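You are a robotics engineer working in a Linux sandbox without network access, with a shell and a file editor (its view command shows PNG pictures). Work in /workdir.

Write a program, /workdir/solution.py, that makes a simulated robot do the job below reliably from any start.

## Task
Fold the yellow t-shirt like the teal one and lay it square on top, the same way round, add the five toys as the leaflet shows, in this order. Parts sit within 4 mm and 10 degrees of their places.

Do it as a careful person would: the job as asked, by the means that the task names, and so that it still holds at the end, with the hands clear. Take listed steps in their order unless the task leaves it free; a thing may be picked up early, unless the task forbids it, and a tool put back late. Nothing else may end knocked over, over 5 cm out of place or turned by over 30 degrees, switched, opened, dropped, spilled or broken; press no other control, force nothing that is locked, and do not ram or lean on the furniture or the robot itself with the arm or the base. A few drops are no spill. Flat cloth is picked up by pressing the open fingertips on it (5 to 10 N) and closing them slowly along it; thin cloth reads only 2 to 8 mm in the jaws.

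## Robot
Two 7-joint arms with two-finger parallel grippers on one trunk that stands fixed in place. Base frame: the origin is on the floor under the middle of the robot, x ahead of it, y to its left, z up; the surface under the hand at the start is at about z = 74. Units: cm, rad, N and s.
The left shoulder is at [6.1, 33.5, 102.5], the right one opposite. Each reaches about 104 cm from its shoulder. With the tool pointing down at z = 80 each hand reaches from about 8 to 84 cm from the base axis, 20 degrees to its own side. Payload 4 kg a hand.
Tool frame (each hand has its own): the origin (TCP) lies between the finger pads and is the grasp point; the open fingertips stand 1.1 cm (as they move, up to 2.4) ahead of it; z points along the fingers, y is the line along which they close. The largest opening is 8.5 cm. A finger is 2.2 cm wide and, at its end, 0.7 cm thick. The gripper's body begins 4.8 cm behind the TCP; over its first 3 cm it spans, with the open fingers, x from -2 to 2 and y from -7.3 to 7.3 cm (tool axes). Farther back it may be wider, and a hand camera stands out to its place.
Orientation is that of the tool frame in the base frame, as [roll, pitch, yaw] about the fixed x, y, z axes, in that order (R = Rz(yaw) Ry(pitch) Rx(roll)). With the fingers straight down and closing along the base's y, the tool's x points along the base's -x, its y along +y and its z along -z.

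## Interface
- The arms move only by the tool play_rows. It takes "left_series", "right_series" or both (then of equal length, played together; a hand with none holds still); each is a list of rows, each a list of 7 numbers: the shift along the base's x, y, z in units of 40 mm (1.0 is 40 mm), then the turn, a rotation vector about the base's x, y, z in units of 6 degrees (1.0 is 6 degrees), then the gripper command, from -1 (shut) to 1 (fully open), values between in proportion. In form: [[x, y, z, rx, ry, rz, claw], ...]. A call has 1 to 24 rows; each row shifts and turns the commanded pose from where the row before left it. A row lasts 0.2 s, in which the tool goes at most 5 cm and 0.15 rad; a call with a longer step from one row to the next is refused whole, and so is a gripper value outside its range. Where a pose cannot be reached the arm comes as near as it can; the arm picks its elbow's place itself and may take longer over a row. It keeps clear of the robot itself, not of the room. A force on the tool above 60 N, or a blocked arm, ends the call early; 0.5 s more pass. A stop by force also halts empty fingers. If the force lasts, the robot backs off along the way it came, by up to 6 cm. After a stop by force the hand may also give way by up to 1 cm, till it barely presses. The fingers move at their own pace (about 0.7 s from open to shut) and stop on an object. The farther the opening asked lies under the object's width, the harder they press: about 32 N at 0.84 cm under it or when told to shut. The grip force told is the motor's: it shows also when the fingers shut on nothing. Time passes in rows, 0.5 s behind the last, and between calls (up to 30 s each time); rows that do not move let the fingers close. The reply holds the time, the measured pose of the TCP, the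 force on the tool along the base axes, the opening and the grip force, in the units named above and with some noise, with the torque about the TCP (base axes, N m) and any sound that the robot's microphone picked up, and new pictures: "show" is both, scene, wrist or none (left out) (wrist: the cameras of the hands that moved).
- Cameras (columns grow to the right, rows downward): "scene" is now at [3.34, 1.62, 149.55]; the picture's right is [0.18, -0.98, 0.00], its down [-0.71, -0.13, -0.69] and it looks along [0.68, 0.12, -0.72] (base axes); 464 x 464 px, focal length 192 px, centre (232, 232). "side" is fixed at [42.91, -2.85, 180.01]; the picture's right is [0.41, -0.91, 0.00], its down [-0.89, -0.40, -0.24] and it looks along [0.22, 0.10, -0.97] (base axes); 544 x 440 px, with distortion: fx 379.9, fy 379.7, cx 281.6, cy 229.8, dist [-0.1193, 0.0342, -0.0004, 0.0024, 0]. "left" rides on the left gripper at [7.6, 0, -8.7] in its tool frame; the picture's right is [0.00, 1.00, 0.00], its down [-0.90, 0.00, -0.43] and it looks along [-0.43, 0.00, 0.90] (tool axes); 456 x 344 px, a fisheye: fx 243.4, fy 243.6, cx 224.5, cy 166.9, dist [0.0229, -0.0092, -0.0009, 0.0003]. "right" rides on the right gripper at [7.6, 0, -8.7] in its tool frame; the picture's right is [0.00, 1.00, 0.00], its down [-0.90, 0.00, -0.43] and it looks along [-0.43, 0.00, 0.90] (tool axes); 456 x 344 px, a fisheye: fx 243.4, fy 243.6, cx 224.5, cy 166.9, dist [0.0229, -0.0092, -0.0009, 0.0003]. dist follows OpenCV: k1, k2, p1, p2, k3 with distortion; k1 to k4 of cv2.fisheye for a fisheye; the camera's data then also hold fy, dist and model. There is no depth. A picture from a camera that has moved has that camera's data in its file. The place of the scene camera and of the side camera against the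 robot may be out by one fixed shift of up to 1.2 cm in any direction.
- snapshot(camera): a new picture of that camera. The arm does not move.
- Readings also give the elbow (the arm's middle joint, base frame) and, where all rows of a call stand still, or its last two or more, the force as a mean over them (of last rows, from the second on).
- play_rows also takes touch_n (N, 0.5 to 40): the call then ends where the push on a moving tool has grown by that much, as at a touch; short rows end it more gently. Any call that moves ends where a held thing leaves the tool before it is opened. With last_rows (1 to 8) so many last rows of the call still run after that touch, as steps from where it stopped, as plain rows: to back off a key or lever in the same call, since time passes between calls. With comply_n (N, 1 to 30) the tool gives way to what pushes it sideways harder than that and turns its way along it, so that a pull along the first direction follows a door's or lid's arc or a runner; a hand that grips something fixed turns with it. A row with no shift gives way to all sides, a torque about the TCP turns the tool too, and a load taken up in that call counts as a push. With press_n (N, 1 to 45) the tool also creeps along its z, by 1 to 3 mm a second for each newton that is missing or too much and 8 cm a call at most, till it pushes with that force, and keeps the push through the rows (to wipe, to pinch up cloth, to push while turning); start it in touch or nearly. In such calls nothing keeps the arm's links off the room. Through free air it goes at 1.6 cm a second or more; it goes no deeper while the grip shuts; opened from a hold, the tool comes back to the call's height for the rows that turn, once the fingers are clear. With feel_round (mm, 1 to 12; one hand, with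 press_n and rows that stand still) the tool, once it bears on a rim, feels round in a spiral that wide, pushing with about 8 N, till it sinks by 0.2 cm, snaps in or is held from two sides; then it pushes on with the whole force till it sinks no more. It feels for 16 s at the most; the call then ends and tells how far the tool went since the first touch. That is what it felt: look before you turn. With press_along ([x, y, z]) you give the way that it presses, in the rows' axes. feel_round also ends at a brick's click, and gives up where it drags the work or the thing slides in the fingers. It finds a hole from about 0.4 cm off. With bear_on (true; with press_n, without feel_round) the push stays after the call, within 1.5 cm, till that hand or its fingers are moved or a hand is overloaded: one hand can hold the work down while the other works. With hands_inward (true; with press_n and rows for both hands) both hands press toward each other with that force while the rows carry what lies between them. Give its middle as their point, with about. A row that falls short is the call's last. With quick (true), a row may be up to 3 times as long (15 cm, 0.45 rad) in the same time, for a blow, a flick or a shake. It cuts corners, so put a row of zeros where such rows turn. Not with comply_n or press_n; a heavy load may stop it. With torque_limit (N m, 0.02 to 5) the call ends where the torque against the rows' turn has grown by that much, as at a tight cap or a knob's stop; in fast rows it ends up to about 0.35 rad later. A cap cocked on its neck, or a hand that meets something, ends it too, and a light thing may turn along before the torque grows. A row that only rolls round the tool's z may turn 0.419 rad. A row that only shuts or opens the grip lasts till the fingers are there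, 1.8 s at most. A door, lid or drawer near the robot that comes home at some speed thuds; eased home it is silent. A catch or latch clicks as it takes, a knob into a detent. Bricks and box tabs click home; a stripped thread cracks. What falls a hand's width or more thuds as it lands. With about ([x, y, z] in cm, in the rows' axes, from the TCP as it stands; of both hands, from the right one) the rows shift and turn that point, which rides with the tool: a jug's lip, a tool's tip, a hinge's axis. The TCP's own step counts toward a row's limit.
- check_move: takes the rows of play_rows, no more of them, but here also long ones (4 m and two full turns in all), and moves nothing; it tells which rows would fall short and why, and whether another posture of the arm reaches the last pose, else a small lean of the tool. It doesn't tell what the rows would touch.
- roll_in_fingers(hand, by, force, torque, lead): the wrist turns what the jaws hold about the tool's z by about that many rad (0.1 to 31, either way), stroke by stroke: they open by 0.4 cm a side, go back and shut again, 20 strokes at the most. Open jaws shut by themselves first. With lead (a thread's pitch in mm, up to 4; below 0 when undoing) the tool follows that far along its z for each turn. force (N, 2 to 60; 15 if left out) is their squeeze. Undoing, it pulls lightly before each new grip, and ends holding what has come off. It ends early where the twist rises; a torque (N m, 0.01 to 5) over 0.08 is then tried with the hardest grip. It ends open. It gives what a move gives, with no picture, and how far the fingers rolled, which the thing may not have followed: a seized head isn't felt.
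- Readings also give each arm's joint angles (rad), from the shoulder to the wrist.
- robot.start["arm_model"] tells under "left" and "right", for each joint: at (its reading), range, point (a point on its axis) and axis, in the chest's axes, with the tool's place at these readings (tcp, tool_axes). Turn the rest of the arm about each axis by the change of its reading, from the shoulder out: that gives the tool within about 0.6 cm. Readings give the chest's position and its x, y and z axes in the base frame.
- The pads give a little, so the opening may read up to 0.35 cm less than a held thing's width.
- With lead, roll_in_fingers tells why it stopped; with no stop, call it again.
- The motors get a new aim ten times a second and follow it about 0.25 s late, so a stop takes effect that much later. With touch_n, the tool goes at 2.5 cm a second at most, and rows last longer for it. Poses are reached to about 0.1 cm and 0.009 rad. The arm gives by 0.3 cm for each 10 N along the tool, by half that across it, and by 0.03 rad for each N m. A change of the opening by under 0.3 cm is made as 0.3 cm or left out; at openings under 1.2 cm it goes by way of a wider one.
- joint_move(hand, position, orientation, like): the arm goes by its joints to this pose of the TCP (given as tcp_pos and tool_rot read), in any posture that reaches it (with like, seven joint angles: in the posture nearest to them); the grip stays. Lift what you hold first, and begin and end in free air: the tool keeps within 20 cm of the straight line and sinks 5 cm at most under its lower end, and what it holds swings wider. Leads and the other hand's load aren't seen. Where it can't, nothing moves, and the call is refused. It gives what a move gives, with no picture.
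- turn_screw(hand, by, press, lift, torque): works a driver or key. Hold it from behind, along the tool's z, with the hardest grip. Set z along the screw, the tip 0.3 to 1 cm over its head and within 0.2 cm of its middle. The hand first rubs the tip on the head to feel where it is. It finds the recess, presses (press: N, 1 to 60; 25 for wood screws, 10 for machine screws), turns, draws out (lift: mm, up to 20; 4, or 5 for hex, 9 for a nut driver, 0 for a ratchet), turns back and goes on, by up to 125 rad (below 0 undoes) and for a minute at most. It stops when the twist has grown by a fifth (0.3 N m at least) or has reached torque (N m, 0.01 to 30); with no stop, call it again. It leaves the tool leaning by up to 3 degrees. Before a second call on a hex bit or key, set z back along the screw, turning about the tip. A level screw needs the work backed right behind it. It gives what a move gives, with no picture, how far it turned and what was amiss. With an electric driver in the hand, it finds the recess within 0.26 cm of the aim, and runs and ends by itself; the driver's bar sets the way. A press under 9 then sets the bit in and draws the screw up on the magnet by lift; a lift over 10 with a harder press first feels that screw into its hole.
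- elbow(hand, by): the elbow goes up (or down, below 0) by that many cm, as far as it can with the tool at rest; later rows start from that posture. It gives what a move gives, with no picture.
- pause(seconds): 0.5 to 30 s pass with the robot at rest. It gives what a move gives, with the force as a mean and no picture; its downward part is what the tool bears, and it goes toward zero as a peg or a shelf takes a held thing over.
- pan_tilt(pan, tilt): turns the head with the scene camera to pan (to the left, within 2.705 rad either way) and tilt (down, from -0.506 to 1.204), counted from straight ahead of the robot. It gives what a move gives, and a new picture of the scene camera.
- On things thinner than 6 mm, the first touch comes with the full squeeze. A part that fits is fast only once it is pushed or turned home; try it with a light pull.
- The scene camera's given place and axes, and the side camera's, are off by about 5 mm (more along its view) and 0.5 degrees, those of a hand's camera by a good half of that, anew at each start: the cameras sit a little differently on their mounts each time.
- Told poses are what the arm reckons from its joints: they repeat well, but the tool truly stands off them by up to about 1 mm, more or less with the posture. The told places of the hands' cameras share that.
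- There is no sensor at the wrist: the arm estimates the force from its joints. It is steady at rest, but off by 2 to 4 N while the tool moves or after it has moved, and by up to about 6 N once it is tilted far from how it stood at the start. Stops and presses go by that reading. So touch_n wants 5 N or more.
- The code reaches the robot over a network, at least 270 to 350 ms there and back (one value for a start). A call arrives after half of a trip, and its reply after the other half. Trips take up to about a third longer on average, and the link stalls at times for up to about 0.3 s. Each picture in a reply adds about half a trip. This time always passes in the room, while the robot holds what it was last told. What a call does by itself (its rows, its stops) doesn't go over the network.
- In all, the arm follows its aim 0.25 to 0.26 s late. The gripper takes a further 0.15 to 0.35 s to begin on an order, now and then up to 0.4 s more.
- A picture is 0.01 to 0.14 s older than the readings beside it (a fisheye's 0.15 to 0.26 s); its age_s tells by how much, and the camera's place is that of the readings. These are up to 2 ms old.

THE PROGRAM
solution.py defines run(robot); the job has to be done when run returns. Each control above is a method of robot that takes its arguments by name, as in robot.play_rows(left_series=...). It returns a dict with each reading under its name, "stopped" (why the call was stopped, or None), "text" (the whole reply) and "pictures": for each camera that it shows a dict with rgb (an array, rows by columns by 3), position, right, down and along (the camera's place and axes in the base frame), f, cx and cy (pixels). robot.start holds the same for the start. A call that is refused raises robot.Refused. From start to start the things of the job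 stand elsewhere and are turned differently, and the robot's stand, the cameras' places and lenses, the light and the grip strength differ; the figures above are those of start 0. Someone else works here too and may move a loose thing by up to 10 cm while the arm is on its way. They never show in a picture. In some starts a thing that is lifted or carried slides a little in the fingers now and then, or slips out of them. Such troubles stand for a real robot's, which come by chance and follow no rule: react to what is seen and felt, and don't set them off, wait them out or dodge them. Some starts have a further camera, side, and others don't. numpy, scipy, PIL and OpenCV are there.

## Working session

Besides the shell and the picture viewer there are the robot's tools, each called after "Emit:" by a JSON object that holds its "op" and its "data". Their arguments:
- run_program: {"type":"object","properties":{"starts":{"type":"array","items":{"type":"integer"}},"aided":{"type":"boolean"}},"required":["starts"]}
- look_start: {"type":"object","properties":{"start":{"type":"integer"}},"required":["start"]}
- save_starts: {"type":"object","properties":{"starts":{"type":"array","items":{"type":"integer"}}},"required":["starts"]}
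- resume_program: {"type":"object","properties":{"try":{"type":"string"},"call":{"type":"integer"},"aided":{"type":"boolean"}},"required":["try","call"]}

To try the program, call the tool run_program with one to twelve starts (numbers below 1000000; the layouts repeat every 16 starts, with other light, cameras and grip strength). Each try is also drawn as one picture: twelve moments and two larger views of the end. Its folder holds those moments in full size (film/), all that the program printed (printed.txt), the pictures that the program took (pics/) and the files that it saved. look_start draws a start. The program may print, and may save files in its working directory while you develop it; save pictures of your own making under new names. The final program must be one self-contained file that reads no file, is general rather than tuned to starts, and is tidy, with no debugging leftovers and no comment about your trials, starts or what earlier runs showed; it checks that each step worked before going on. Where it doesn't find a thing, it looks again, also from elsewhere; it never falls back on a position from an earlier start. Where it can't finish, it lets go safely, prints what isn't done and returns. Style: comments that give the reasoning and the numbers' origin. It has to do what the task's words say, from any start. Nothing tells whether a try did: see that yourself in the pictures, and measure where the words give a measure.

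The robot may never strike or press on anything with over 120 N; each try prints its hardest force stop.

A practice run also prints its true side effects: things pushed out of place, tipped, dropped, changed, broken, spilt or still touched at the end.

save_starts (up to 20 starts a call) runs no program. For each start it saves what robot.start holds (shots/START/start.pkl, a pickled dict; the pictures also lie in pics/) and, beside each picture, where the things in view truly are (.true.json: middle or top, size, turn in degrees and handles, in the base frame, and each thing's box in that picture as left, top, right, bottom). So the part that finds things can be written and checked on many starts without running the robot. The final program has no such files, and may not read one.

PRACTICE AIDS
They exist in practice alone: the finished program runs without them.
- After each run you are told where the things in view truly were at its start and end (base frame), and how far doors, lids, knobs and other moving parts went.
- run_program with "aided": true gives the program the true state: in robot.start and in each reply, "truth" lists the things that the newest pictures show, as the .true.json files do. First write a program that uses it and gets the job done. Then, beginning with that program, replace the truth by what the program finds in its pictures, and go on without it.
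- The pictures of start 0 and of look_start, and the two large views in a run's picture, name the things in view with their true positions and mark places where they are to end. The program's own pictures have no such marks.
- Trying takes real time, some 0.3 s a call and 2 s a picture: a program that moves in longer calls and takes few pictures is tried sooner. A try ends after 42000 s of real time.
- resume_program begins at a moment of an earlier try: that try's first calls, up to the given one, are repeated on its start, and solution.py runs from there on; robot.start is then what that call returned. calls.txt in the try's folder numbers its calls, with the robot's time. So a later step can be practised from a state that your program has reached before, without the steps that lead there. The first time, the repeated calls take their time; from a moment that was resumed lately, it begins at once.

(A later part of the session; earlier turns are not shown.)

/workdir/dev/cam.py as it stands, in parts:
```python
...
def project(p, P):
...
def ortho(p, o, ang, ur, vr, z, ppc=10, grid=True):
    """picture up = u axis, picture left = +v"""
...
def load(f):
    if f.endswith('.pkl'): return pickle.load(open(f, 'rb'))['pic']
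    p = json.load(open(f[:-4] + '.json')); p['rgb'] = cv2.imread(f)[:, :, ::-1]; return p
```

Emit:
{"op": "run_program", "data": {"starts": [0,2,11,12,7,5,9,8], "aided": true}}

```text
start 0: the program ran to its end; ended at 109 s after 35 calls; force stops 0; side effects: none; picture: runs/005_start0/film.png
truly, at the start (base frame, cm): yellow t-shirt middle [77.9, 41.2, 74.2], its own corners (two of the hem, then the upper outer ends) [[54.2, 25.4, 74.2], [55.4, 58.7, 74.2], [90.2, 66.0, 74.3], [88.5, 15.6, 74.3]], the middle of its top edge [98.1, 40.5, 74.2], 100% lying open; bubble bottle middle [62.8, -26.8, 78.6], turned 46.0 degrees; kaleidoscope middle [76.6, -32.7, 79.2], turned 96.0 degrees; dough tub middle [51.0, -34.8, 77.3], turned 103.0 degrees; sidewalk chalk middle [72.3, -27.2, 78.5], turned -17.0 degrees; bead tube middle [64.9, -35.9, 77.9], turned -39.0 degrees; folded teal t-shirt middle [64.9, -2.3, 75.4], turned -90.0 degrees; gift tray middle [65.0, -5.5, 75.8], turned -90.0 degrees
truly, at the end (base frame, cm): yellow t-shirt middle [63.1, -3.1, 77.6], its own corners (two of the hem, then the upper outer ends) [[73.0, 2.4, 77.6], [72.3, -13.4, 74.6], [68.6, -6.3, 77.4], [68.5, -5.4, 77.0]], the middle of its top edge [74.1, -1.6, 76.8], 32% lying open; bubble bottle middle [62.8, -26.8, 78.6], turned 46.0 degrees; kaleidoscope middle [76.6, -32.7, 79.2], turned 96.0 degrees; dough tub middle [51.0, -34.8, 77.3], turned 103.0 degrees; sidewalk chalk middle [72.3, -27.2, 78.5], turned -17.0 degrees; bead tube middle [64.9, -35.9, 77.9], turned -39.0 degrees; folded teal t-shirt middle [64.9, -2.3, 75.4], turned -90.0 degrees; gift tray middle [65.0, -5.5, 75.8], turned -90.0 degrees; gift tray leaflet middle [97.6,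 -9.5, 87.3], turned -102.0 degrees

start 2: the program ran to its end; ended at 114 s after 35 calls; force stops 0; side effects: none; picture: runs/005_start2/film.png
truly, at the start (base frame, cm): yellow t-shirt middle [70.1, 43.5, 74.2], its own corners (two of the hem, then the upper outer ends) [[45.9, 28.3, 74.2], [48.0, 61.5, 74.2], [83.1, 68.0, 74.3], [80.0, 17.6, 74.3]], the middle of its top edge [90.3, 42.2, 74.2], 100% lying open; bubble bottle middle [67.3, -29.6, 78.6], turned 159.0 degrees; kaleidoscope middle [72.1, -36.3, 79.2], turned 60.0 degrees; dough tub middle [47.2, -28.9, 77.3], turned 53.0 degrees; sidewalk chalk middle [64.6, -41.2, 78.5], turned 164.0 degrees; bead tube middle [45.0, -38.3, 77.9], turned -122.0 degrees; folded teal t-shirt middle [59.9, -2.3, 75.4], turned -90.0 degrees; gift tray middle [60.0, -5.5, 75.8], turned -90.0 degrees
truly, at the end (base frame, cm): yellow t-shirt middle [58.6, -3.8, 78.0], its own corners (two of the hem, then the upper outer ends) [[66.7, 1.3, 76.6], [66.9, -10.6, 77.1], [63.6, -2.9, 77.4], [64.3, 0.6, 78.0]], the middle of its top edge [70.8, -4.8, 76.6], 32% lying open; bubble bottle middle [67.3, -29.6, 78.6], turned 159.0 degrees; kaleidoscope middle [72.1, -36.3, 79.2], turned 60.0 degrees; dough tub middle [47.2, -28.9, 77.3], turned 53.0 degrees; sidewalk chalk middle [64.6, -41.2, 78.5], turned 164.0 degrees; bead tube middle [45.0, -38.3, 77.9], turned -122.0 degrees; folded teal t-shirt middle [59.9, -2.3, 75.4], turned -90.0 degrees; gift tray middle [60.0, -5.5, 75.8], turned -90.0 degrees; gift tray leaflet middle [90.9, -13.1, 87.3], turned -76.0 degrees

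start 11: the program ran to its end; ended at 111 s after 35 calls; force stops 0; side effects: none; picture: runs/005_start11/film.png
truly, at the start (base frame, cm): yellow t-shirt middle [75.4, 28.4, 74.2], its own corners (two of the hem, then the upper outer ends) [[51.4, 13.0, 74.2], [53.1, 46.2, 74.2], [88.2, 53.0, 74.3], [85.6, 2.6, 74.3]], the middle of its top edge [95.7, 27.3, 74.2], 100% lying open; bubble bottle middle [51.1, -45.7, 78.6], turned -57.0 degrees; kaleidoscope middle [71.0, -46.6, 79.2], turned 56.0 degrees; dough tub middle [60.4, -43.6, 77.3], turned -53.0 degrees; sidewalk chalk middle [50.8, -52.1, 78.5], turned -1.0 degrees; bead tube middle [67.7, -55.6, 77.9], turned 83.0 degrees; folded teal t-shirt middle [64.9, -17.3, 75.4], turned -90.0 degrees; gift tray middle [65.0, -20.5, 75.8], turned -90.0 degrees
truly, at the end (base frame, cm): yellow t-shirt middle [63.2, -18.2, 78.0], its own corners (two of the hem, then the upper outer ends) [[70.2, -10.2, 77.5], [71.9, -24.0, 77.7], [67.9, -20.4, 77.7], [67.2, -16.6, 77.9]], the middle of its top edge [74.6, -16.3, 76.6], 31% lying open; bubble bottle middle [51.1, -45.7, 78.6], turned -57.0 degrees; kaleidoscope middle [71.0, -46.6, 79.2], turned 56.0 degrees; dough tub middle [60.4, -43.6, 77.3], turned -53.0 degrees; sidewalk chalk middle [50.8, -52.1, 78.5], turned -1.0 degrees; bead tube middle [67.7, -55.6, 77.9], turned 83.0 degrees; folded teal t-shirt middle [64.9, -17.3, 75.4], turned -90.0 degrees; gift tray middle [65.0, -20.5, 75.8], turned -90.0 degrees; gift tray leaflet middle [97.3, -28.3, 87.3], turned -74.0 degrees

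start 12: the program ran to its end; ended at 105 s after 35 calls; force stops 0; side effects: none; picture: runs/005_start12/film.png
truly, at the start (base frame, cm): yellow t-shirt middle [56.4, 43.8, 74.2], its own corners (two of the hem, then the upper outer ends) [[32.2, 28.7, 74.2], [34.4, 61.9, 74.2], [69.5, 68.2, 74.3], [66.2, 17.9, 74.3]], the middle of its top edge [76.6, 42.4, 74.2], 100% lying open; bubble bottle middle [36.9, -30.4, 78.6], turned 52.0 degrees; kaleidoscope middle [43.7, -30.7, 79.2], turned -13.0 degrees; dough tub middle [63.3, -26.4, 77.3], turned -156.0 degrees; sidewalk chalk middle [59.1, -33.3, 78.5], turned 97.0 degrees; bead tube middle [53.4, -26.1, 77.9], turned -117.0 degrees; folded teal t-shirt middle [49.9, -2.3, 75.4], turned -90.0 degrees; gift tray middle [50.0, -5.5, 75.8], turned -90.0 degrees
truly, at the end (base frame, cm): yellow t-shirt middle [46.9, -2.0, 77.5], its own corners (two of the hem, then the upper outer ends) [[55.7, 6.9, 77.6], [56.3, -12.2, 74.6], [51.0, -5.6, 77.8], [53.4, 1.2, 77.2]], the middle of its top edge [58.4, -2.3, 76.6], 34% lying open; bubble bottle middle [36.9, -30.4, 78.6], turned 52.0 degrees; kaleidoscope middle [43.7, -30.7, 79.2], turned -13.0 degrees; dough tub middle [63.3, -26.4, 77.3], turned -156.0 degrees; sidewalk chalk middle [59.1, -33.3, 78.5], turned 97.0 degrees; bead tube middle [53.4, -26.1, 77.9], turned -117.0 degrees; folded teal t-shirt middle [49.9, -2.3, 75.4], turned -90.0 degrees; gift tray middle [50.0, -5.5, 75.8], turned -90.0 degrees; gift tray leaflet middle [83.8, -14.6, 87.3], turned -102.0 degrees

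start 7: the program ran to its end; ended at 111 s after 35 calls; force stops 0; side effects: none; picture: runs/005_start7/film.png
truly, at the start (base frame, cm): yellow t-shirt middle [67.6, 33.2, 74.2], its own corners (two of the hem, then the upper outer ends) [[45.0, 15.9, 74.2], [44.0, 49.2, 74.2], [78.3, 58.8, 74.3], [79.8, 8.4, 74.3]], the middle of its top edge [87.9, 33.9, 74.2], 100% lying open; bubble bottle middle [54.6, -42.5, 78.6], turned 127.0 degrees; kaleidoscope middle [58.4, -35.6, 79.2], turned 28.0 degrees; dough tub middle [60.9, -50.2, 77.3], turned -94.0 degrees; sidewalk chalk middle [44.7, -46.5, 78.5], turned -154.0 degrees; bead tube middle [77.0, -47.9, 77.9], turned -77.0 degrees; folded teal t-shirt middle [59.9, -12.3, 75.4], turned -90.0 degrees; gift tray middle [60.0, -15.5, 75.8], turned -90.0 degrees; smoke stack middle [79.0, -74.5, 75.5], turned -90.0 degrees
truly, at the end (base frame, cm): yellow t-shirt middle [58.3, -13.7, 78.3], its own corners (two of the hem, then the upper outer ends) [[64.5, -4.9, 76.6], [66.8, -20.0, 77.8], [64.6, -13.9, 77.9], [65.3, -13.5, 77.7]], the middle of its top edge [69.7, -14.4, 76.6], 30% lying open; bubble bottle middle [54.6, -42.5, 78.6], turned 127.0 degrees; kaleidoscope middle [58.4, -35.6, 79.2], turned 28.0 degrees; dough tub middle [60.9, -50.2, 77.3], turned -94.0 degrees; sidewalk chalk middle [44.7, -46.5, 78.5], turned -154.0 degrees; bead tube middle [77.0, -47.9, 77.9], turned -77.0 degrees; folded teal t-shirt middle [59.9, -12.3, 75.4], turned -90.0 degrees; gift tray middle [60.0, -15.5, 75.8], turned -90.0 degrees; gift tray leaflet middle [97.1, -17.3, 87.3], turned -89.0 degrees

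start 5: the program ran to its end; ended at 99 s after 35 calls; force stops 0; side effects: none; picture: runs/005_start5/film.png
truly, at the start (base frame, cm): yellow t-shirt middle [72.8, 36.1, 74.2], its own corners (two of the hem, then the upper outer ends) [[50.2, 18.8, 74.2], [49.1, 52.0, 74.2], [83.5, 61.7, 74.3], [85.1, 11.3, 74.3]], the middle of its top edge [93.1, 36.8, 74.2], 100% lying open; bubble bottle middle [75.5, -45.8, 78.6], turned 70.0 degrees; kaleidoscope middle [46.2, -46.8, 79.2], turned 7.0 degrees; dough tub middle [58.5, -46.2, 77.3], turned 87.0 degrees; sidewalk chalk middle [54.5, -39.2, 78.5], turned -77.0 degrees; bead tube middle [73.0, -38.0, 77.9], turned 54.0 degrees; folded teal t-shirt middle [59.9, -12.3, 75.4], turned -90.0 degrees; gift tray middle [60.0, -15.5, 75.8], turned -90.0 degrees
truly, at the end (base frame, cm): yellow t-shirt middle [57.7, -14.4, 78.0], its own corners (two of the hem, then the upper outer ends) [[63.5, -9.1, 76.6], [66.2, -19.9, 77.3], [63.8, -15.6, 78.2], [63.6, -2.3, 76.0]], the middle of its top edge [70.9, -15.0, 77.3], 32% lying open; bubble bottle middle [75.5, -45.8, 78.6], turned 70.0 degrees; kaleidoscope middle [46.2, -46.8, 79.2], turned 7.0 degrees; dough tub middle [58.5, -46.2, 77.3], turned 87.0 degrees; sidewalk chalk middle [54.5, -39.2, 78.5], turned -77.0 degrees; bead tube middle [73.0, -38.0, 77.9], turned 54.0 degrees; folded teal t-shirt middle [59.9, -12.3, 75.4], turned -90.0 degrees; gift tray middle [60.0, -15.5, 75.8], turned -90.0 degrees; gift tray leaflet middle [90.3, -21.0, 87.3], turned -92.0 degrees

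start 9: the program ran to its end; ended at 113 s after 35 calls; force stops 0; side effects: none; picture: runs/005_start9/film.png
truly, at the start (base frame, cm): yellow t-shirt middle [73.8, 36.0, 74.2], its own corners (two of the hem, then the upper outer ends) [[50.2, 20.0, 74.2], [51.1, 53.3, 74.2], [86.0, 60.9, 74.3], [84.5, 10.5, 74.3]], the middle of its top edge [94.1, 35.4, 74.2], 100% lying open; bubble bottle middle [50.0, -30.4, 78.6], turned 4.0 degrees; kaleidoscope middle [59.1, -33.3, 79.2], turned 80.0 degrees; dough tub middle [64.9, -41.5, 77.3], turned -106.0 degrees; sidewalk chalk middle [72.1, -37.7, 78.5], turned -121.0 degrees; bead tube middle [79.3, -43.6, 77.9], turned -14.0 degrees; folded teal t-shirt middle [59.9, -7.3, 75.4], turned -90.0 degrees; gift tray middle [60.0, -10.5, 75.8], turned -90.0 degrees
truly, at the end (base frame, cm): yellow t-shirt middle [58.0, -8.0, 77.9], its own corners (two of the hem, then the upper outer ends) [[66.8, -0.5, 77.4], [67.9, -18.4, 75.6], [62.2, -7.7, 77.0], [63.7, -8.4, 77.5]], the middle of its top edge [68.7, -6.5, 76.7], 30% lying open; bubble bottle middle [50.0, -30.4, 78.6], turned 4.0 degrees; kaleidoscope middle [59.1, -33.3, 79.2], turned 80.0 degrees; dough tub middle [64.9, -41.5, 77.3], turned -106.0 degrees; sidewalk chalk middle [72.1, -37.7, 78.5], turned -121.0 degrees; bead tube middle [79.3, -43.6, 77.9], turned -14.0 degrees; folded teal t-shirt middle [59.9, -7.3, 75.4], turned -90.0 degrees; gift tray middle [60.0, -10.5, 75.8], turned -90.0 degrees; gift tray leaflet middle [91.7, -16.9, 87.3], turned -84.0 degrees

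start 8: the program ran to its end; ended at 102 s after 35 calls; force stops 0; side effects: none; picture: runs/005_start8/film.png
truly, at the start (base frame, cm): yellow t-shirt middle [66.7, 29.1, 74.2], its own corners (two of the hem, then the upper outer ends) [[42.9, 13.4, 74.2], [44.3, 46.7, 74.2], [79.2, 53.8, 74.3], [77.1, 3.4, 74.3]], the middle of its top edge [87.0, 28.3, 74.2], 100% lying open; bubble bottle middle [53.3, -46.8, 78.6], turned 110.0 degrees; kaleidoscope middle [63.5, -40.4, 79.2], turned -35.0 degrees; dough tub middle [65.3, -48.2, 77.3], turned 132.0 degrees; sidewalk chalk middle [65.1, -34.8, 78.5], turned 180.0 degrees; bead tube middle [46.2, -48.8, 77.9], turned 55.0 degrees; folded teal t-shirt middle [59.9, -12.3, 75.4], turned -90.0 degrees; gift tray middle [60.0, -15.5, 75.8], turned -90.0 degrees; smoke stack middle [79.0, -74.5, 75.5], turned -90.0 degrees; engine boiler middle [72.0, -81.8, 76.7], turned -84.0 degrees
truly, at the end (base frame, cm): yellow t-shirt middle [57.9, -13.2, 77.8], its own corners (two of the hem, then the upper outer ends) [[65.8, -2.3, 75.9], [66.3, -23.7, 75.5], [62.3, -13.4, 77.5], [63.6, -14.1, 77.6]], the middle of its top edge [69.1, -12.0, 76.6], 31% lying open; bubble bottle middle [53.3, -46.8, 78.6], turned 110.0 degrees; kaleidoscope middle [63.5, -40.4, 79.2], turned -35.0 degrees; dough tub middle [65.3, -48.2, 77.3], turned 132.0 degrees; sidewalk chalk middle [65.1, -34.8, 78.5], turned 180.0 degrees; bead tube middle [46.2, -48.8, 77.9], turned 55.0 degrees; folded teal t-shirt middle [59.9, -12.3, 75.4], turned -90.0 degrees; gift tray middle [60.0, -15.5, 75.8], turned -90.0 degrees; gift tray leaflet middle [93.2, -23.7, 87.3], turned -86.0 degrees
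```

```bash
cd /workdir; ls runs; cut -c1-130 runs/005_start0/log.txt
```

```text
002_start0
003_start12
004_start0
004_start11
004_start13
004_start6
005_start0
005_start11
005_start12
005_start2
005_start5
005_start7
005_start8
005_start9
tray [65.  -5.5 75.8] shirt [54.8  42.05] -2.0501282697170344
0 {'lean': 50, 'op': 4.0, 'sleeve': (33, -22.3), 'n': 5, 'op3': 5.5, 'press': 7}
ready t=13.2 real=52 
     l [61.8 30.  99.4] F [-0.5, -0.3, 2.1] op 8.52 0.1 q [ 0.1  0.4 -0.   1.5  0.   0.9 -0.1] elb [ 22.  33. 141.]
     r [45.1 -4.1 95.6] F [-0.5, -0.2, -1.4] op 8.52 0.0 q [-0.6  0.7 -1.2  2.  -0.1  0.5  1.2] elb [ 27. -49. 135.]
pressed t=18.3 real=137 
     l [87.  18.6 74.2] F [1.1, -1.3, 5.1] op 4.04 0.5 q [ 0.2  1.3  0.   0.5  0.   0.9 -0.2] elb [ 46.  25. 114.]
     r [56.8 26.7 74.1] F [0.1, -1.5, 4.2] op 4.04 0.4 q [ 0.3  1.4 -0.8  1.2  0.1  0.3  1.2] elb [ 46. -23. 112.]
shut t=26.8 real=525 
     l [87.  18.6 74.3] F [0.3, 0.2, 7.6] op 0.29 20.3 q [ 0.2  1.3  0.   0.6  0.   0.9 -0.2] elb [ 46.  25. 114.]
     r [57.  26.8 74.2] F [1.0, -2.4, 7.0] op 0.32 21.3 q [ 0.3  1.4 -0.8  1.2  0.1  0.3  1.2] elb [ 46. -24. 112.]
  !! short right 0.7 0.5 [50.6  7.5 96. ] ["left joints allow a turn about the tool's z of: [3.84, -2.967]", "right joints allow a
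apex t=30.8 real=704 
     l [ 80.9   7.5 102.5] F [-2.5, -0.5, 1.0] op 0.32 20.4 q [ 0.5  0.8  0.2  0.9  0.2  0.8 -0.5] elb [ 32.  19. 133.]
     r [50.4  7.5 95.3] F [3.2, 0.1, -1.0] op 0.32 20.8 q [-0.3  0.9 -1.1  1.8 -0.   0.2  1.1] elb [ 36. -45. 130.]
  shirt apex {'centre': [69.7, 12.5, 84.6], 'top_z': 104.7, 'own_corners': [[49.4, 6.1, 94.9], [46.6, 20.6, 74.2], [81.9, 29.7, 74
trail [-1.4  4.1] [33.9 13.2]
[46.6  13.15] 0.892638218255071
laid t=37.0 real=982 
     l [79.1 43.6 75.7] F [-2.4, -2.4, 1.3] op 0.32 20.1 q [-0.3  1.1 -0.2  1.1  0.1  0.7  0.1] elb [ 41.  43. 123.]
     r [48.9 36.2 75.6] F [1.5, -1.7, 0.6] op 0.32 20.8 q [ 0.5  1.3 -0.7  1.4 -0.1 -0.2  1. ] elb [ 41. -14. 116.]
clear t=42.8 real=1119 
     l [ 71.5  25.6 103.9] F [1.0, -0.1, 5.0] op 8.47 0.1 q [ 0.1  0.5 -0.1  1.3  0.2  0.9 -0.3] elb [ 26.  32. 140.]
     r [43.8 -1.9 93.9] F [0.6, 0.1, 0.3] op 3.92 0.0 q [-0.6  0.8 -1.3  2.3  0.1 -0.1  0.9] elb [ 29. -52. 133.]
  shirt flip {'centre': [68.2, 28.8, 74.4], 'top_z': 76.9, 'own_corners': [[46.8, 41.2, 76.9], [45.6, 27.0, 74.2], [81.7, 30.8, 74
centre line in F [40.97810005 11.11295714]
pressed t=49.2 real=1212 
     l [85.  34.1 74.1] F [-0.1, -1.5, 5.1] op 4.0 0.3 q [-0.1  1.2 -0.2  0.7  0.2  0.9 -0.1] elb [ 45.  36. 117.]
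     r [46.8 33.5 74.1] F [0.7, -1.0, 4.2] op 3.92 0.1 q [ 0.5  1.2 -0.6  1.4 -0.2 -0.2  0.9] elb [ 40. -13. 118.]
shut t=53.1 real=1373 
     l [85.1 34.1 74.3] F [-0.3, 0.8, 6.8] op 0.36 25.7 q [-0.1  1.2 -0.2  0.7  0.2  0.9 -0.1] elb [ 45.  36. 117.]
     r [47.1 33.6 74.2] F [1.5, -0.4, 7.5] op 0.32 19.8 q [ 0.5  1.2 -0.6  1.5 -0.2 -0.2  0.9] elb [ 40. -13. 118.]
  !! short right 0.9 1.0 [49.4 12.2 94. ] ["left joints allow a turn about the tool's z of: [3.491, -2.793]", "right joints allow 
apex2 t=57.5 real=1538 
     l [87.6 12.6 94.6] F [-0.5, -0.3, 2.2] op 0.36 25.8 q [ 0.3  1.  -0.   0.6  0.2  1.  -0.4] elb [ 41.  23. 124.]
     r [49.1 12.  93.2] F [1.9, -0.4, 0.0] op 0.32 19.5 q [-0.1  0.8 -0.9  1.8 -0.1  0.1  0.9] elb [ 34. -36. 134.]
laid2 t=63.2 real=1707 
     l [87.3 30.8 75.7] F [-0.1, -1.0, 3.7] op 0.36 25.6 q [ 0.   1.3 -0.1  0.5  0.2  1.  -0.1] elb [ 46.  34. 114.]
     r [49.1 30.1 75.6] F [0.9, -1.0, 0.2] op 0.32 19.1 q [ 0.5  1.2 -0.6  1.5 -0.1 -0.1  0.9] elb [ 41. -16. 120.]
clear2 t=70.1 real=1820 
     l [ 71.6  22.5 102. ] F [0.7, 1.2, 3.1] op 8.47 0.2 q [ 0.1  0.5 -0.1  1.3  0.2  0.8 -0.3] elb [ 27.  31. 139.]
     r [51.9 -1.8 93.9] F [1.9, -0.9, 0.7] op 5.12 0.1 q [-0.6  1.  -1.2  1.9 -0.   0.3  1.2] elb [ 34. -53. 127.]
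  shirt tuck {'centre': [69.6, 22.3, 74.7], 'top_z': 76.8, 'own_corners': [[49.9, 31.8, 74.2], [46.0, 13.3, 74.1], [78.0, 25.6, 74
pressed t=78.2 real=1909 
     l [67.8 30.  74.2] F [1.8, -1.7, 3.8] op 5.47 0.2 q [-0.4  1.1 -0.7  1.1  0.4  1.   1.4] elb [ 41.  47. 121.]
     r [68.1 15.6 73.9] F [-0.1, -1.1, 4.7] op 5.52 0.3 q [ 0.4  1.4 -0.7  0.5  0.2  1.1  1.1] elb [ 45. -19. 111.]
shut t=87.3 real=2344 
     l [67.9 30.  74.4] F [-0.3, -0.9, 6.9] op 0.79 15.6 q [-0.4  1.1 -0.6  1.1  0.4  1.   1.4] elb [ 41.  47. 121.]
     r [68.2 15.7 74.2] F [0.8, 0.0, 6.8] op 0.4 31.7 q [ 0.4  1.4 -0.7  0.5  0.2  1.1  1.1] elb [ 45. -19. 111.]
hang t=90.8 real=2498 
     l [ 67.7  30.  101.5] F [0.6, -1.4, 0.8] op 0.68 11.5 q [-1.   0.7 -1.2  1.8  0.3  0.3  1.7] elb [ 20.  55. 135.]
     r [ 67.8  15.4 101.4] F [1.7, -1.1, 0.4] op 0.4 31.5 q [ 0.7  0.6 -0.1  1.4  0.6  0.3  0.6] elb [ 26. -18. 136.]
over t=95.2 real=2664 
     l [ 77.    5.2 102. ] F [0.0, -1.4, 1.3] op 0.68 11.9 q [-0.   0.7 -0.6  1.4  0.3  0.3  1.2] elb [ 31.  34. 136.]
     r [ 76.9  -9.4 102. ] F [1.8, -0.1, 1.8] op 0.4 31.0 q [-0.2  0.7 -0.7  1.5  0.5  0.3  1.1] elb [ 31. -39. 136.]
laid3 t=101.1 real=2871 
     l [55.4  4.8 78.6] F [1.1, -0.5, 3.1] op 0.68 12.6 q [ 0.6  0.7  0.1  2.2  0.  -0.6  1.1] elb [ 30.  18. 134.]
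     r [55.4 -9.7 78.6] F [2.1, -0.1, 1.0] op 0.4 32.0 q [ 0.5  0.7  0.1  2.3  0.2 -0.7  1.1] elb [ 31. -21. 134.]
clear3 t=107.9 real=2955 
     l [60.  32.6 99. ] F [3.4, -2.4, 1.2] op 3.44 0.2 q [-0.9  0.6 -1.   1.6  0.1  0.8  0.8] elb [ 20.  51. 138.]
     r [64.9 -2.4 96. ] F [1.6, 0.0, 0.4] op 8.52 0.1 q [ 0.5  0.6  0.1  1.4 -0.2  0.6  0.2] elb [ 25. -22. 138.]
  shirt end {'centre': [63.1, -3.1, 77.6], 'top_z': 80.1, 'own_corners': [[73.0, 2.4, 77.6], [72.3, -13.4, 74.6], [68.6, -6.3, 77.
```

```bash
cd /workdir
cat > dev/stage.py <<'EOF'
import sys, glob, re, pickle; sys.path.insert(0, 'dev')
from cam import *
# stage.py run pattern kind cols [starts]
run, pat, kind, cols = sys.argv[1], sys.argv[2], sys.argv[3], int(sys.argv[4])
ims = []
dirs = sorted(glob.glob(f'runs/{run}_start*'), key=lambda d: int(d.split('start')[1]))
if len(sys.argv) > 5: dirs = [d for d in dirs if d.split('start')[1] in sys.argv[5:]]
for d in dirs:
    tray = np.array([float(x) for x in re.search(r'tray \[([^\]]*)\]', open(d + '/log.txt').read()).group(1).split()])
    for f in sorted(glob.glob(f'{d}/s*_{pat}.pkl')):
        p = load(f)
        if kind == 'pile':
            im = ortho(p, tray[:2] + [-0.1, 3.2], 0, (-17, 17), (-16, 16), 78.0, 12, grid=False)
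            cv2.rectangle(im, (int((16-9.45)*12), int((17-11.45)*12)), (int((16+9.45)*12), int((17+11.45)*12)), (255, 255, 255), 1)
        elif kind == 'table':
            im = ortho(p, (max(tray[0] - 17, 42), tray[1] + 22), 0, (-6, 50), (-10, 40), 74.5, 8)
        else:
            im = p['rgb'][:, :, ::-1].copy()
            if kind != 'raw':
                a = [int(x) for x in kind.split(',')]; im = cv2.resize(im[a[1]:a[3], a[0]:a[2]], None, fx=400/(a[2]-a[0]), fy=400/(a[2]-a[0]), interpolation=cv2.INTER_CUBIC)
        cv2.putText(im, d.split('start')[1] + ' ' + f.split('/')[-1][:-4], (20, 16), 0, 0.5, (0, 0, 255), 1); ims.append(im)
Hh = max(i.shape[0] for i in ims); W = max(i.shape[1] for i in ims)
o = np.zeros(((len(ims) + cols - 1) // cols * Hh, cols * W, 3), np.uint8)
for k, i in enumerate(ims): o[k//cols*Hh:k//cols*Hh+i.shape[0], k%cols*W:k%cols*W+i.shape[1]] = i
cv2.imwrite(f"view/{pat.replace('*','')}.png", o)
EOF
python3 dev/stage.py 005 end_right pile 4; python3 dev/stage.py 005 flip_left table 4; python3 dev/stage.py 005 tuck_left table 4
```

```text
(no output)
```

View /workdir/view/flip_left.png

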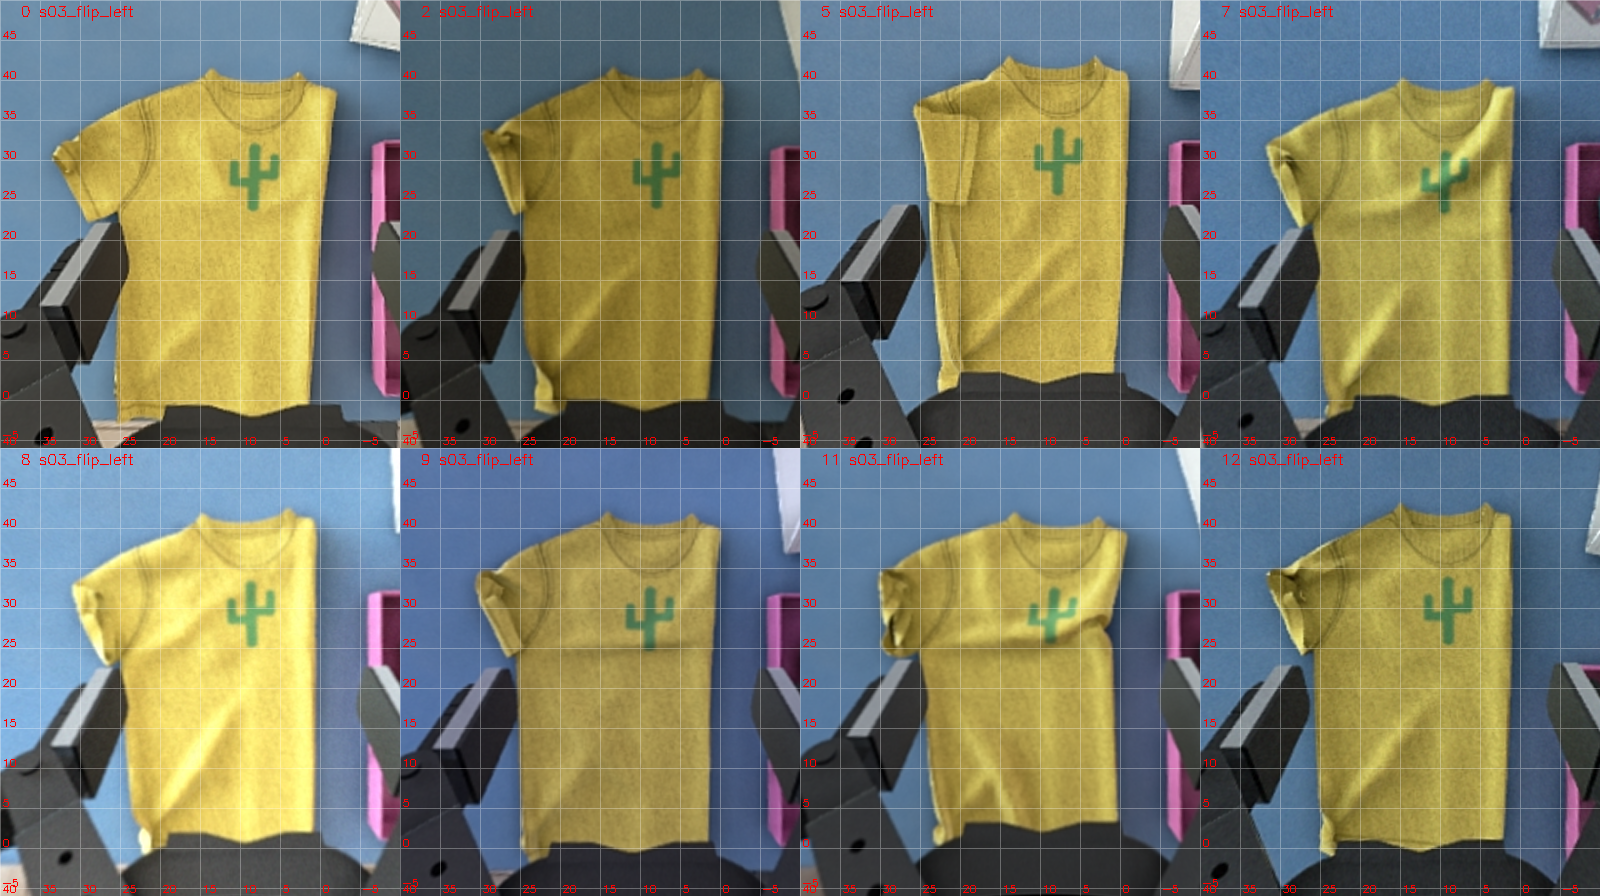

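View /workdir/view/tuck_left.png

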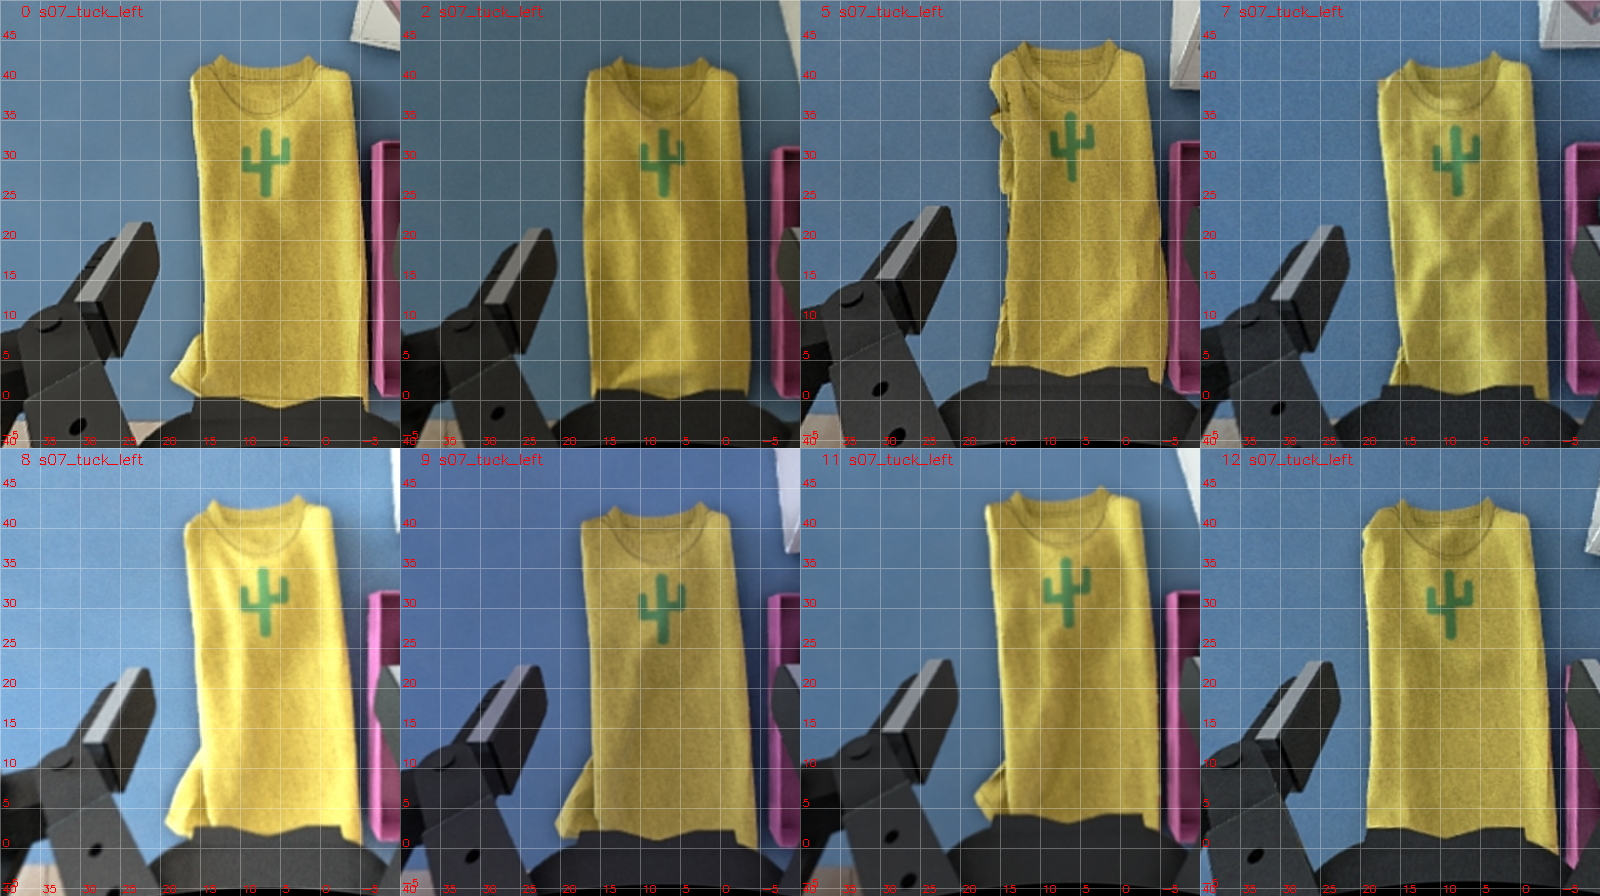

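View /workdir/view/end_right.png

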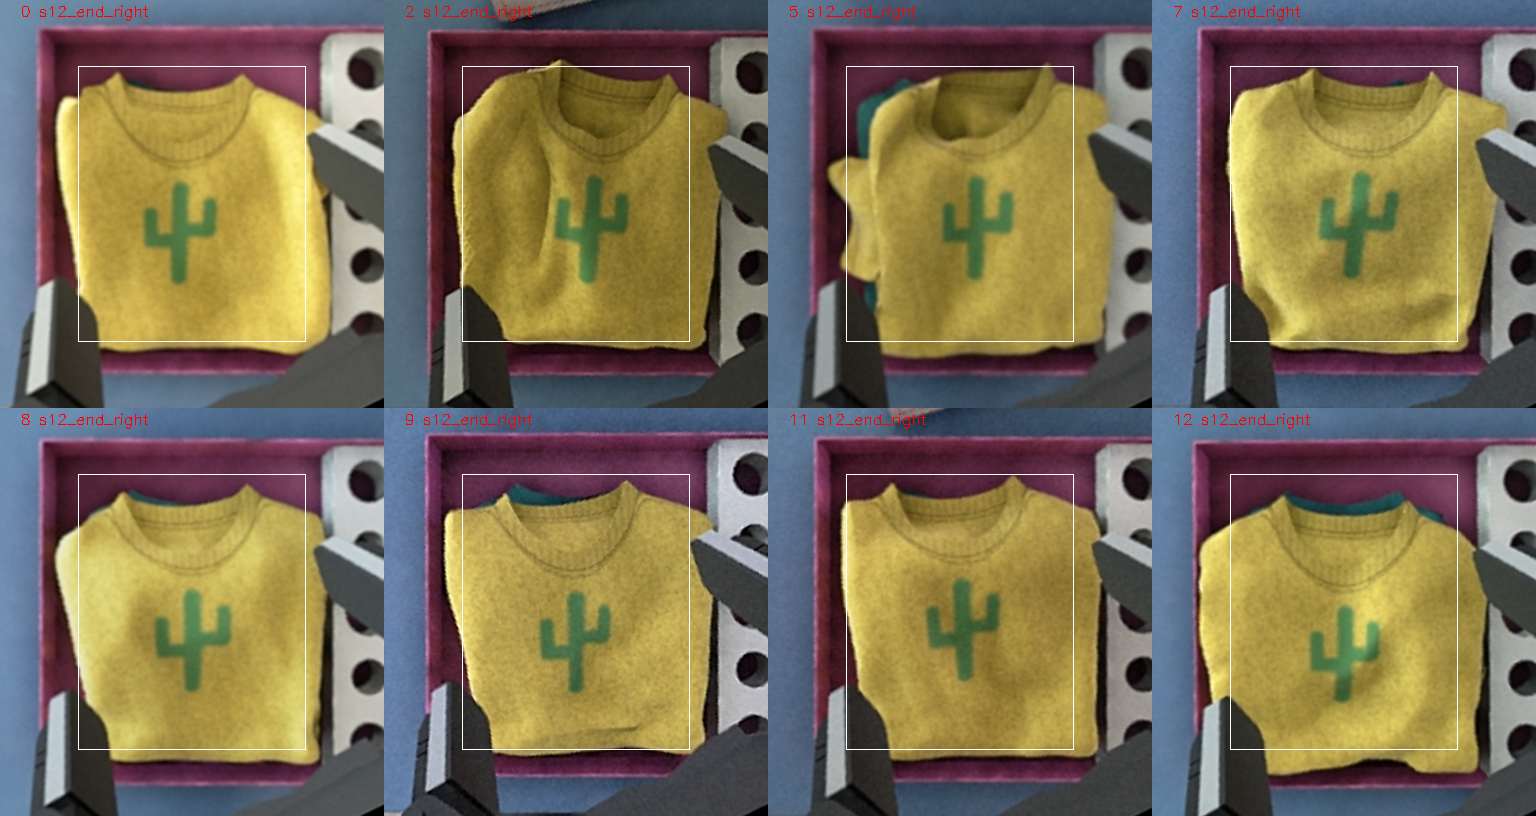

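```bash
cd /workdir; for s in 0 2 5 7 8 9 11 12; do echo "== $s"; grep -E "^0 |^[0-9]+ \{" runs/005_start$s/log.txt; grep -A2 -E "^(shut|hang|laid3)" runs/005_start$s/log.txt | grep -oE "op [0-9.]+ [0-9.]+" | tr '\n' ' '; echo; grep -oE "shirt (flip|tuck|end).*top_z': [0-9.]+" runs/005_start$s/log.txt | sed "s/{.*top_z//" | tr '\n' ' '; echo; grep -E "^(pressed|shut)" runs/005_start$s/log.txt | tr '\n' ' '; echo; done
python3 - <<'EOF'
import sys,glob; sys.path.insert(0,'dev')
from cam import *
rows=[]
for s in (0,2,9,11):
    r=[]
    for pat in ('apex_side','apex2_side','hang_scene','over_scene','laid3_scene'):
        f=glob.glob(f'runs/005_start{s}/s*_{pat}.pkl')[0]; d=pickle.load(open(f,'rb')); p=d['pic']
        c=[t for t in d['truth'] if 'yellow' in t['name']][0]['centre']
        u,v=project(p,np.array(c)); w=p['f']*(0.33 if 'side' in pat else 0.26)
        M=np.array([[160/w,0,160-160/w*u],[0,160/w,160-160/w*v]])
        r.append(cv2.warpAffine(np.ascontiguousarray(p['rgb'][:,:,::-1]),M,(320,320),flags=cv2.INTER_CUBIC))
    rows.append(np.hstack(r))
cv2.imwrite('view/a.png',np.vstack(rows))
EOF
```

```text
== 0
0 {'lean': 50, 'op': 4.0, 'sleeve': (33, -22.3), 'n': 5, 'op3': 5.5, 'press': 7}
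op 0.29 20.3 op 0.32 21.3 op 0.36 25.7 op 0.32 19.8 op 0.79 15.6 op 0.4 31.7 op 0.68 11.5 op 0.4 31.5 op 0.68 12.6 op 0.4 32.0 
shirt flip ': 76.9 shirt tuck ': 76.8 shirt end ': 80.1 
pressed t=18.3 real=137  shut t=26.8 real=525  pressed t=49.2 real=1212  shut t=53.1 real=1373  pressed t=78.2 real=1909  shut t=87.3 real=2344  
== 2
2 {'lean': 50, 'op': 3.0, 'sleeve': (33, -22.3), 'n': 5, 'op3': 4.5, 'press': 7}
op 0.19 26.0 op 0.32 27.1 op 0.32 27.1 op 0.29 27.1 op 0.83 3.2 op 0.64 11.4 op 0.32 18.4 op 0.51 26.6 op 0.32 18.5 op 0.51 27.0 
shirt flip ': 76.9 shirt tuck ': 77.5 shirt end ': 80.8 
pressed t=17.8 real=135  shut t=26.4 real=524  pressed t=49.0 real=1179  shut t=57.7 real=1481  pressed t=81.8 real=1968  shut t=90.6 real=2317  
== 5
5 {'lean': 50, 'op': 4.0, 'sleeve': (36, -18.5), 'n': 5, 'op3': 5.5, 'press': 7}
op 0.28 44.7 op 0.28 38.5 op 0.28 44.1 op 0.2 33.9 op 0.6 33.3 op 0.65 26.2 op 0.6 32.7 op 0.6 24.3 op 0.6 32.8 op 0.6 23.5 
shirt flip ': 76.7 shirt tuck ': 78.1 shirt end ': 81.0 
pressed t=24.4 real=132  shut t=28.2 real=311  pressed t=49.4 real=988  shut t=52.9 real=1135  pressed t=74.0 real=1660  shut t=78.1 real=1823  
== 7
7 {'lean': 50, 'op': 4.0, 'sleeve': (33, -22.3), 'n': 2, 'op3': 5.5, 'press': 7}
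op 0.32 13.5 op 0.35 7.4 op 0.35 41.5 op 0.29 5.6 op 0.35 41.4 op 0.51 42.1 op 0.32 41.9 op 0.48 42.1 op 0.35 41.9 op 0.48 41.8 
shirt flip ': 77.2 shirt tuck ': 77.1 shirt end ': 80.7 
pressed t=23.4 real=134  shut t=31.3 real=555  pressed t=52.3 real=1220  shut t=59.6 real=1557  pressed t=81.4 real=1988  shut t=85.8 real=2155  
== 8
8 {'lean': 60, 'op': 4.0, 'sleeve': (33, -22.3), 'n': 5, 'op3': 5.5, 'press': 7}
op 0.29 40.6 op 0.23 40.6 op 0.32 37.2 op 0.23 41.1 op 0.52 41.1 op 0.61 23.4 op 0.52 40.6 op 0.61 22.5 op 0.52 40.9 op 0.52 40.5 
shirt flip ': 77.1 shirt tuck ': 76.6 shirt end ': 80.3 
pressed t=23.8 real=120  shut t=28.3 real=321  pressed t=50.7 real=1027  shut t=55.5 real=1223  pressed t=77.7 real=1698  shut t=82.4 real=1886  
== 9
9 {'lean': 50, 'op': 4.0, 'sleeve': (33, -22.3), 'n': 8, 'op3': 5.5, 'press': 10}
op 0.42 4.7 op 0.42 5.9 op 0.46 8.3 op 0.46 5.1 op 0.87 9.1 op 0.84 6.8 op 0.8 6.4 op 0.76 4.9 op 0.8 5.9 op 0.76 4.6 
shirt flip ': 76.4 shirt tuck ': 76.8 shirt end ': 80.6 
pressed t=17.7 real=105  shut t=28.4 real=580  pressed t=49.7 real=1233  shut t=57.6 real=1554  pressed t=80.7 real=2024  shut t=91.4 real=2475  
== 11
11 {'lean': 40, 'op': 4.0, 'sleeve': (33, -22.3), 'n': 5, 'op3': 5.5, 'press': 7}
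op 0.29 42.6 op 0.48 4.7 op 0.32 42.7 op 0.19 34.8 op 0.64 25.3 op 0.64 26.3 op 0.64 23.9 op 0.64 24.7 op 0.64 24.2 op 0.64 24.5 
shirt flip ': 77.3 shirt tuck ': 76.6 shirt end ': 80.6 
pressed t=25.3 real=170  shut t=33.4 real=577  pressed t=57.1 real=1333  shut t=61.9 real=1515  pressed t=85.5 real=2024  shut t=89.5 real=2182  
== 12
12 {'lean': 50, 'op': 5.0, 'sleeve': (33, -22.3), 'n': 5, 'op3': 7.0, 'press': 7}
op 0.35 20.5 op 0.33 7.3 op 0.35 21.1 op 0.45 20.5 op 0.8 10.9 op 0.72 9.9 op 0.72 9.7 op 0.65 8.2 op 0.72 9.2 op 0.6 8.0 
shirt flip ': 76.8 shirt tuck ': 77.1 shirt end ': 80.1 
pressed t=17.8 real=124  shut t=26.2 real=519  pressed t=48.4 real=1204  shut t=53.2 real=1402  pressed t=76.2 real=1933  shut t=85.8 real=2403  
```

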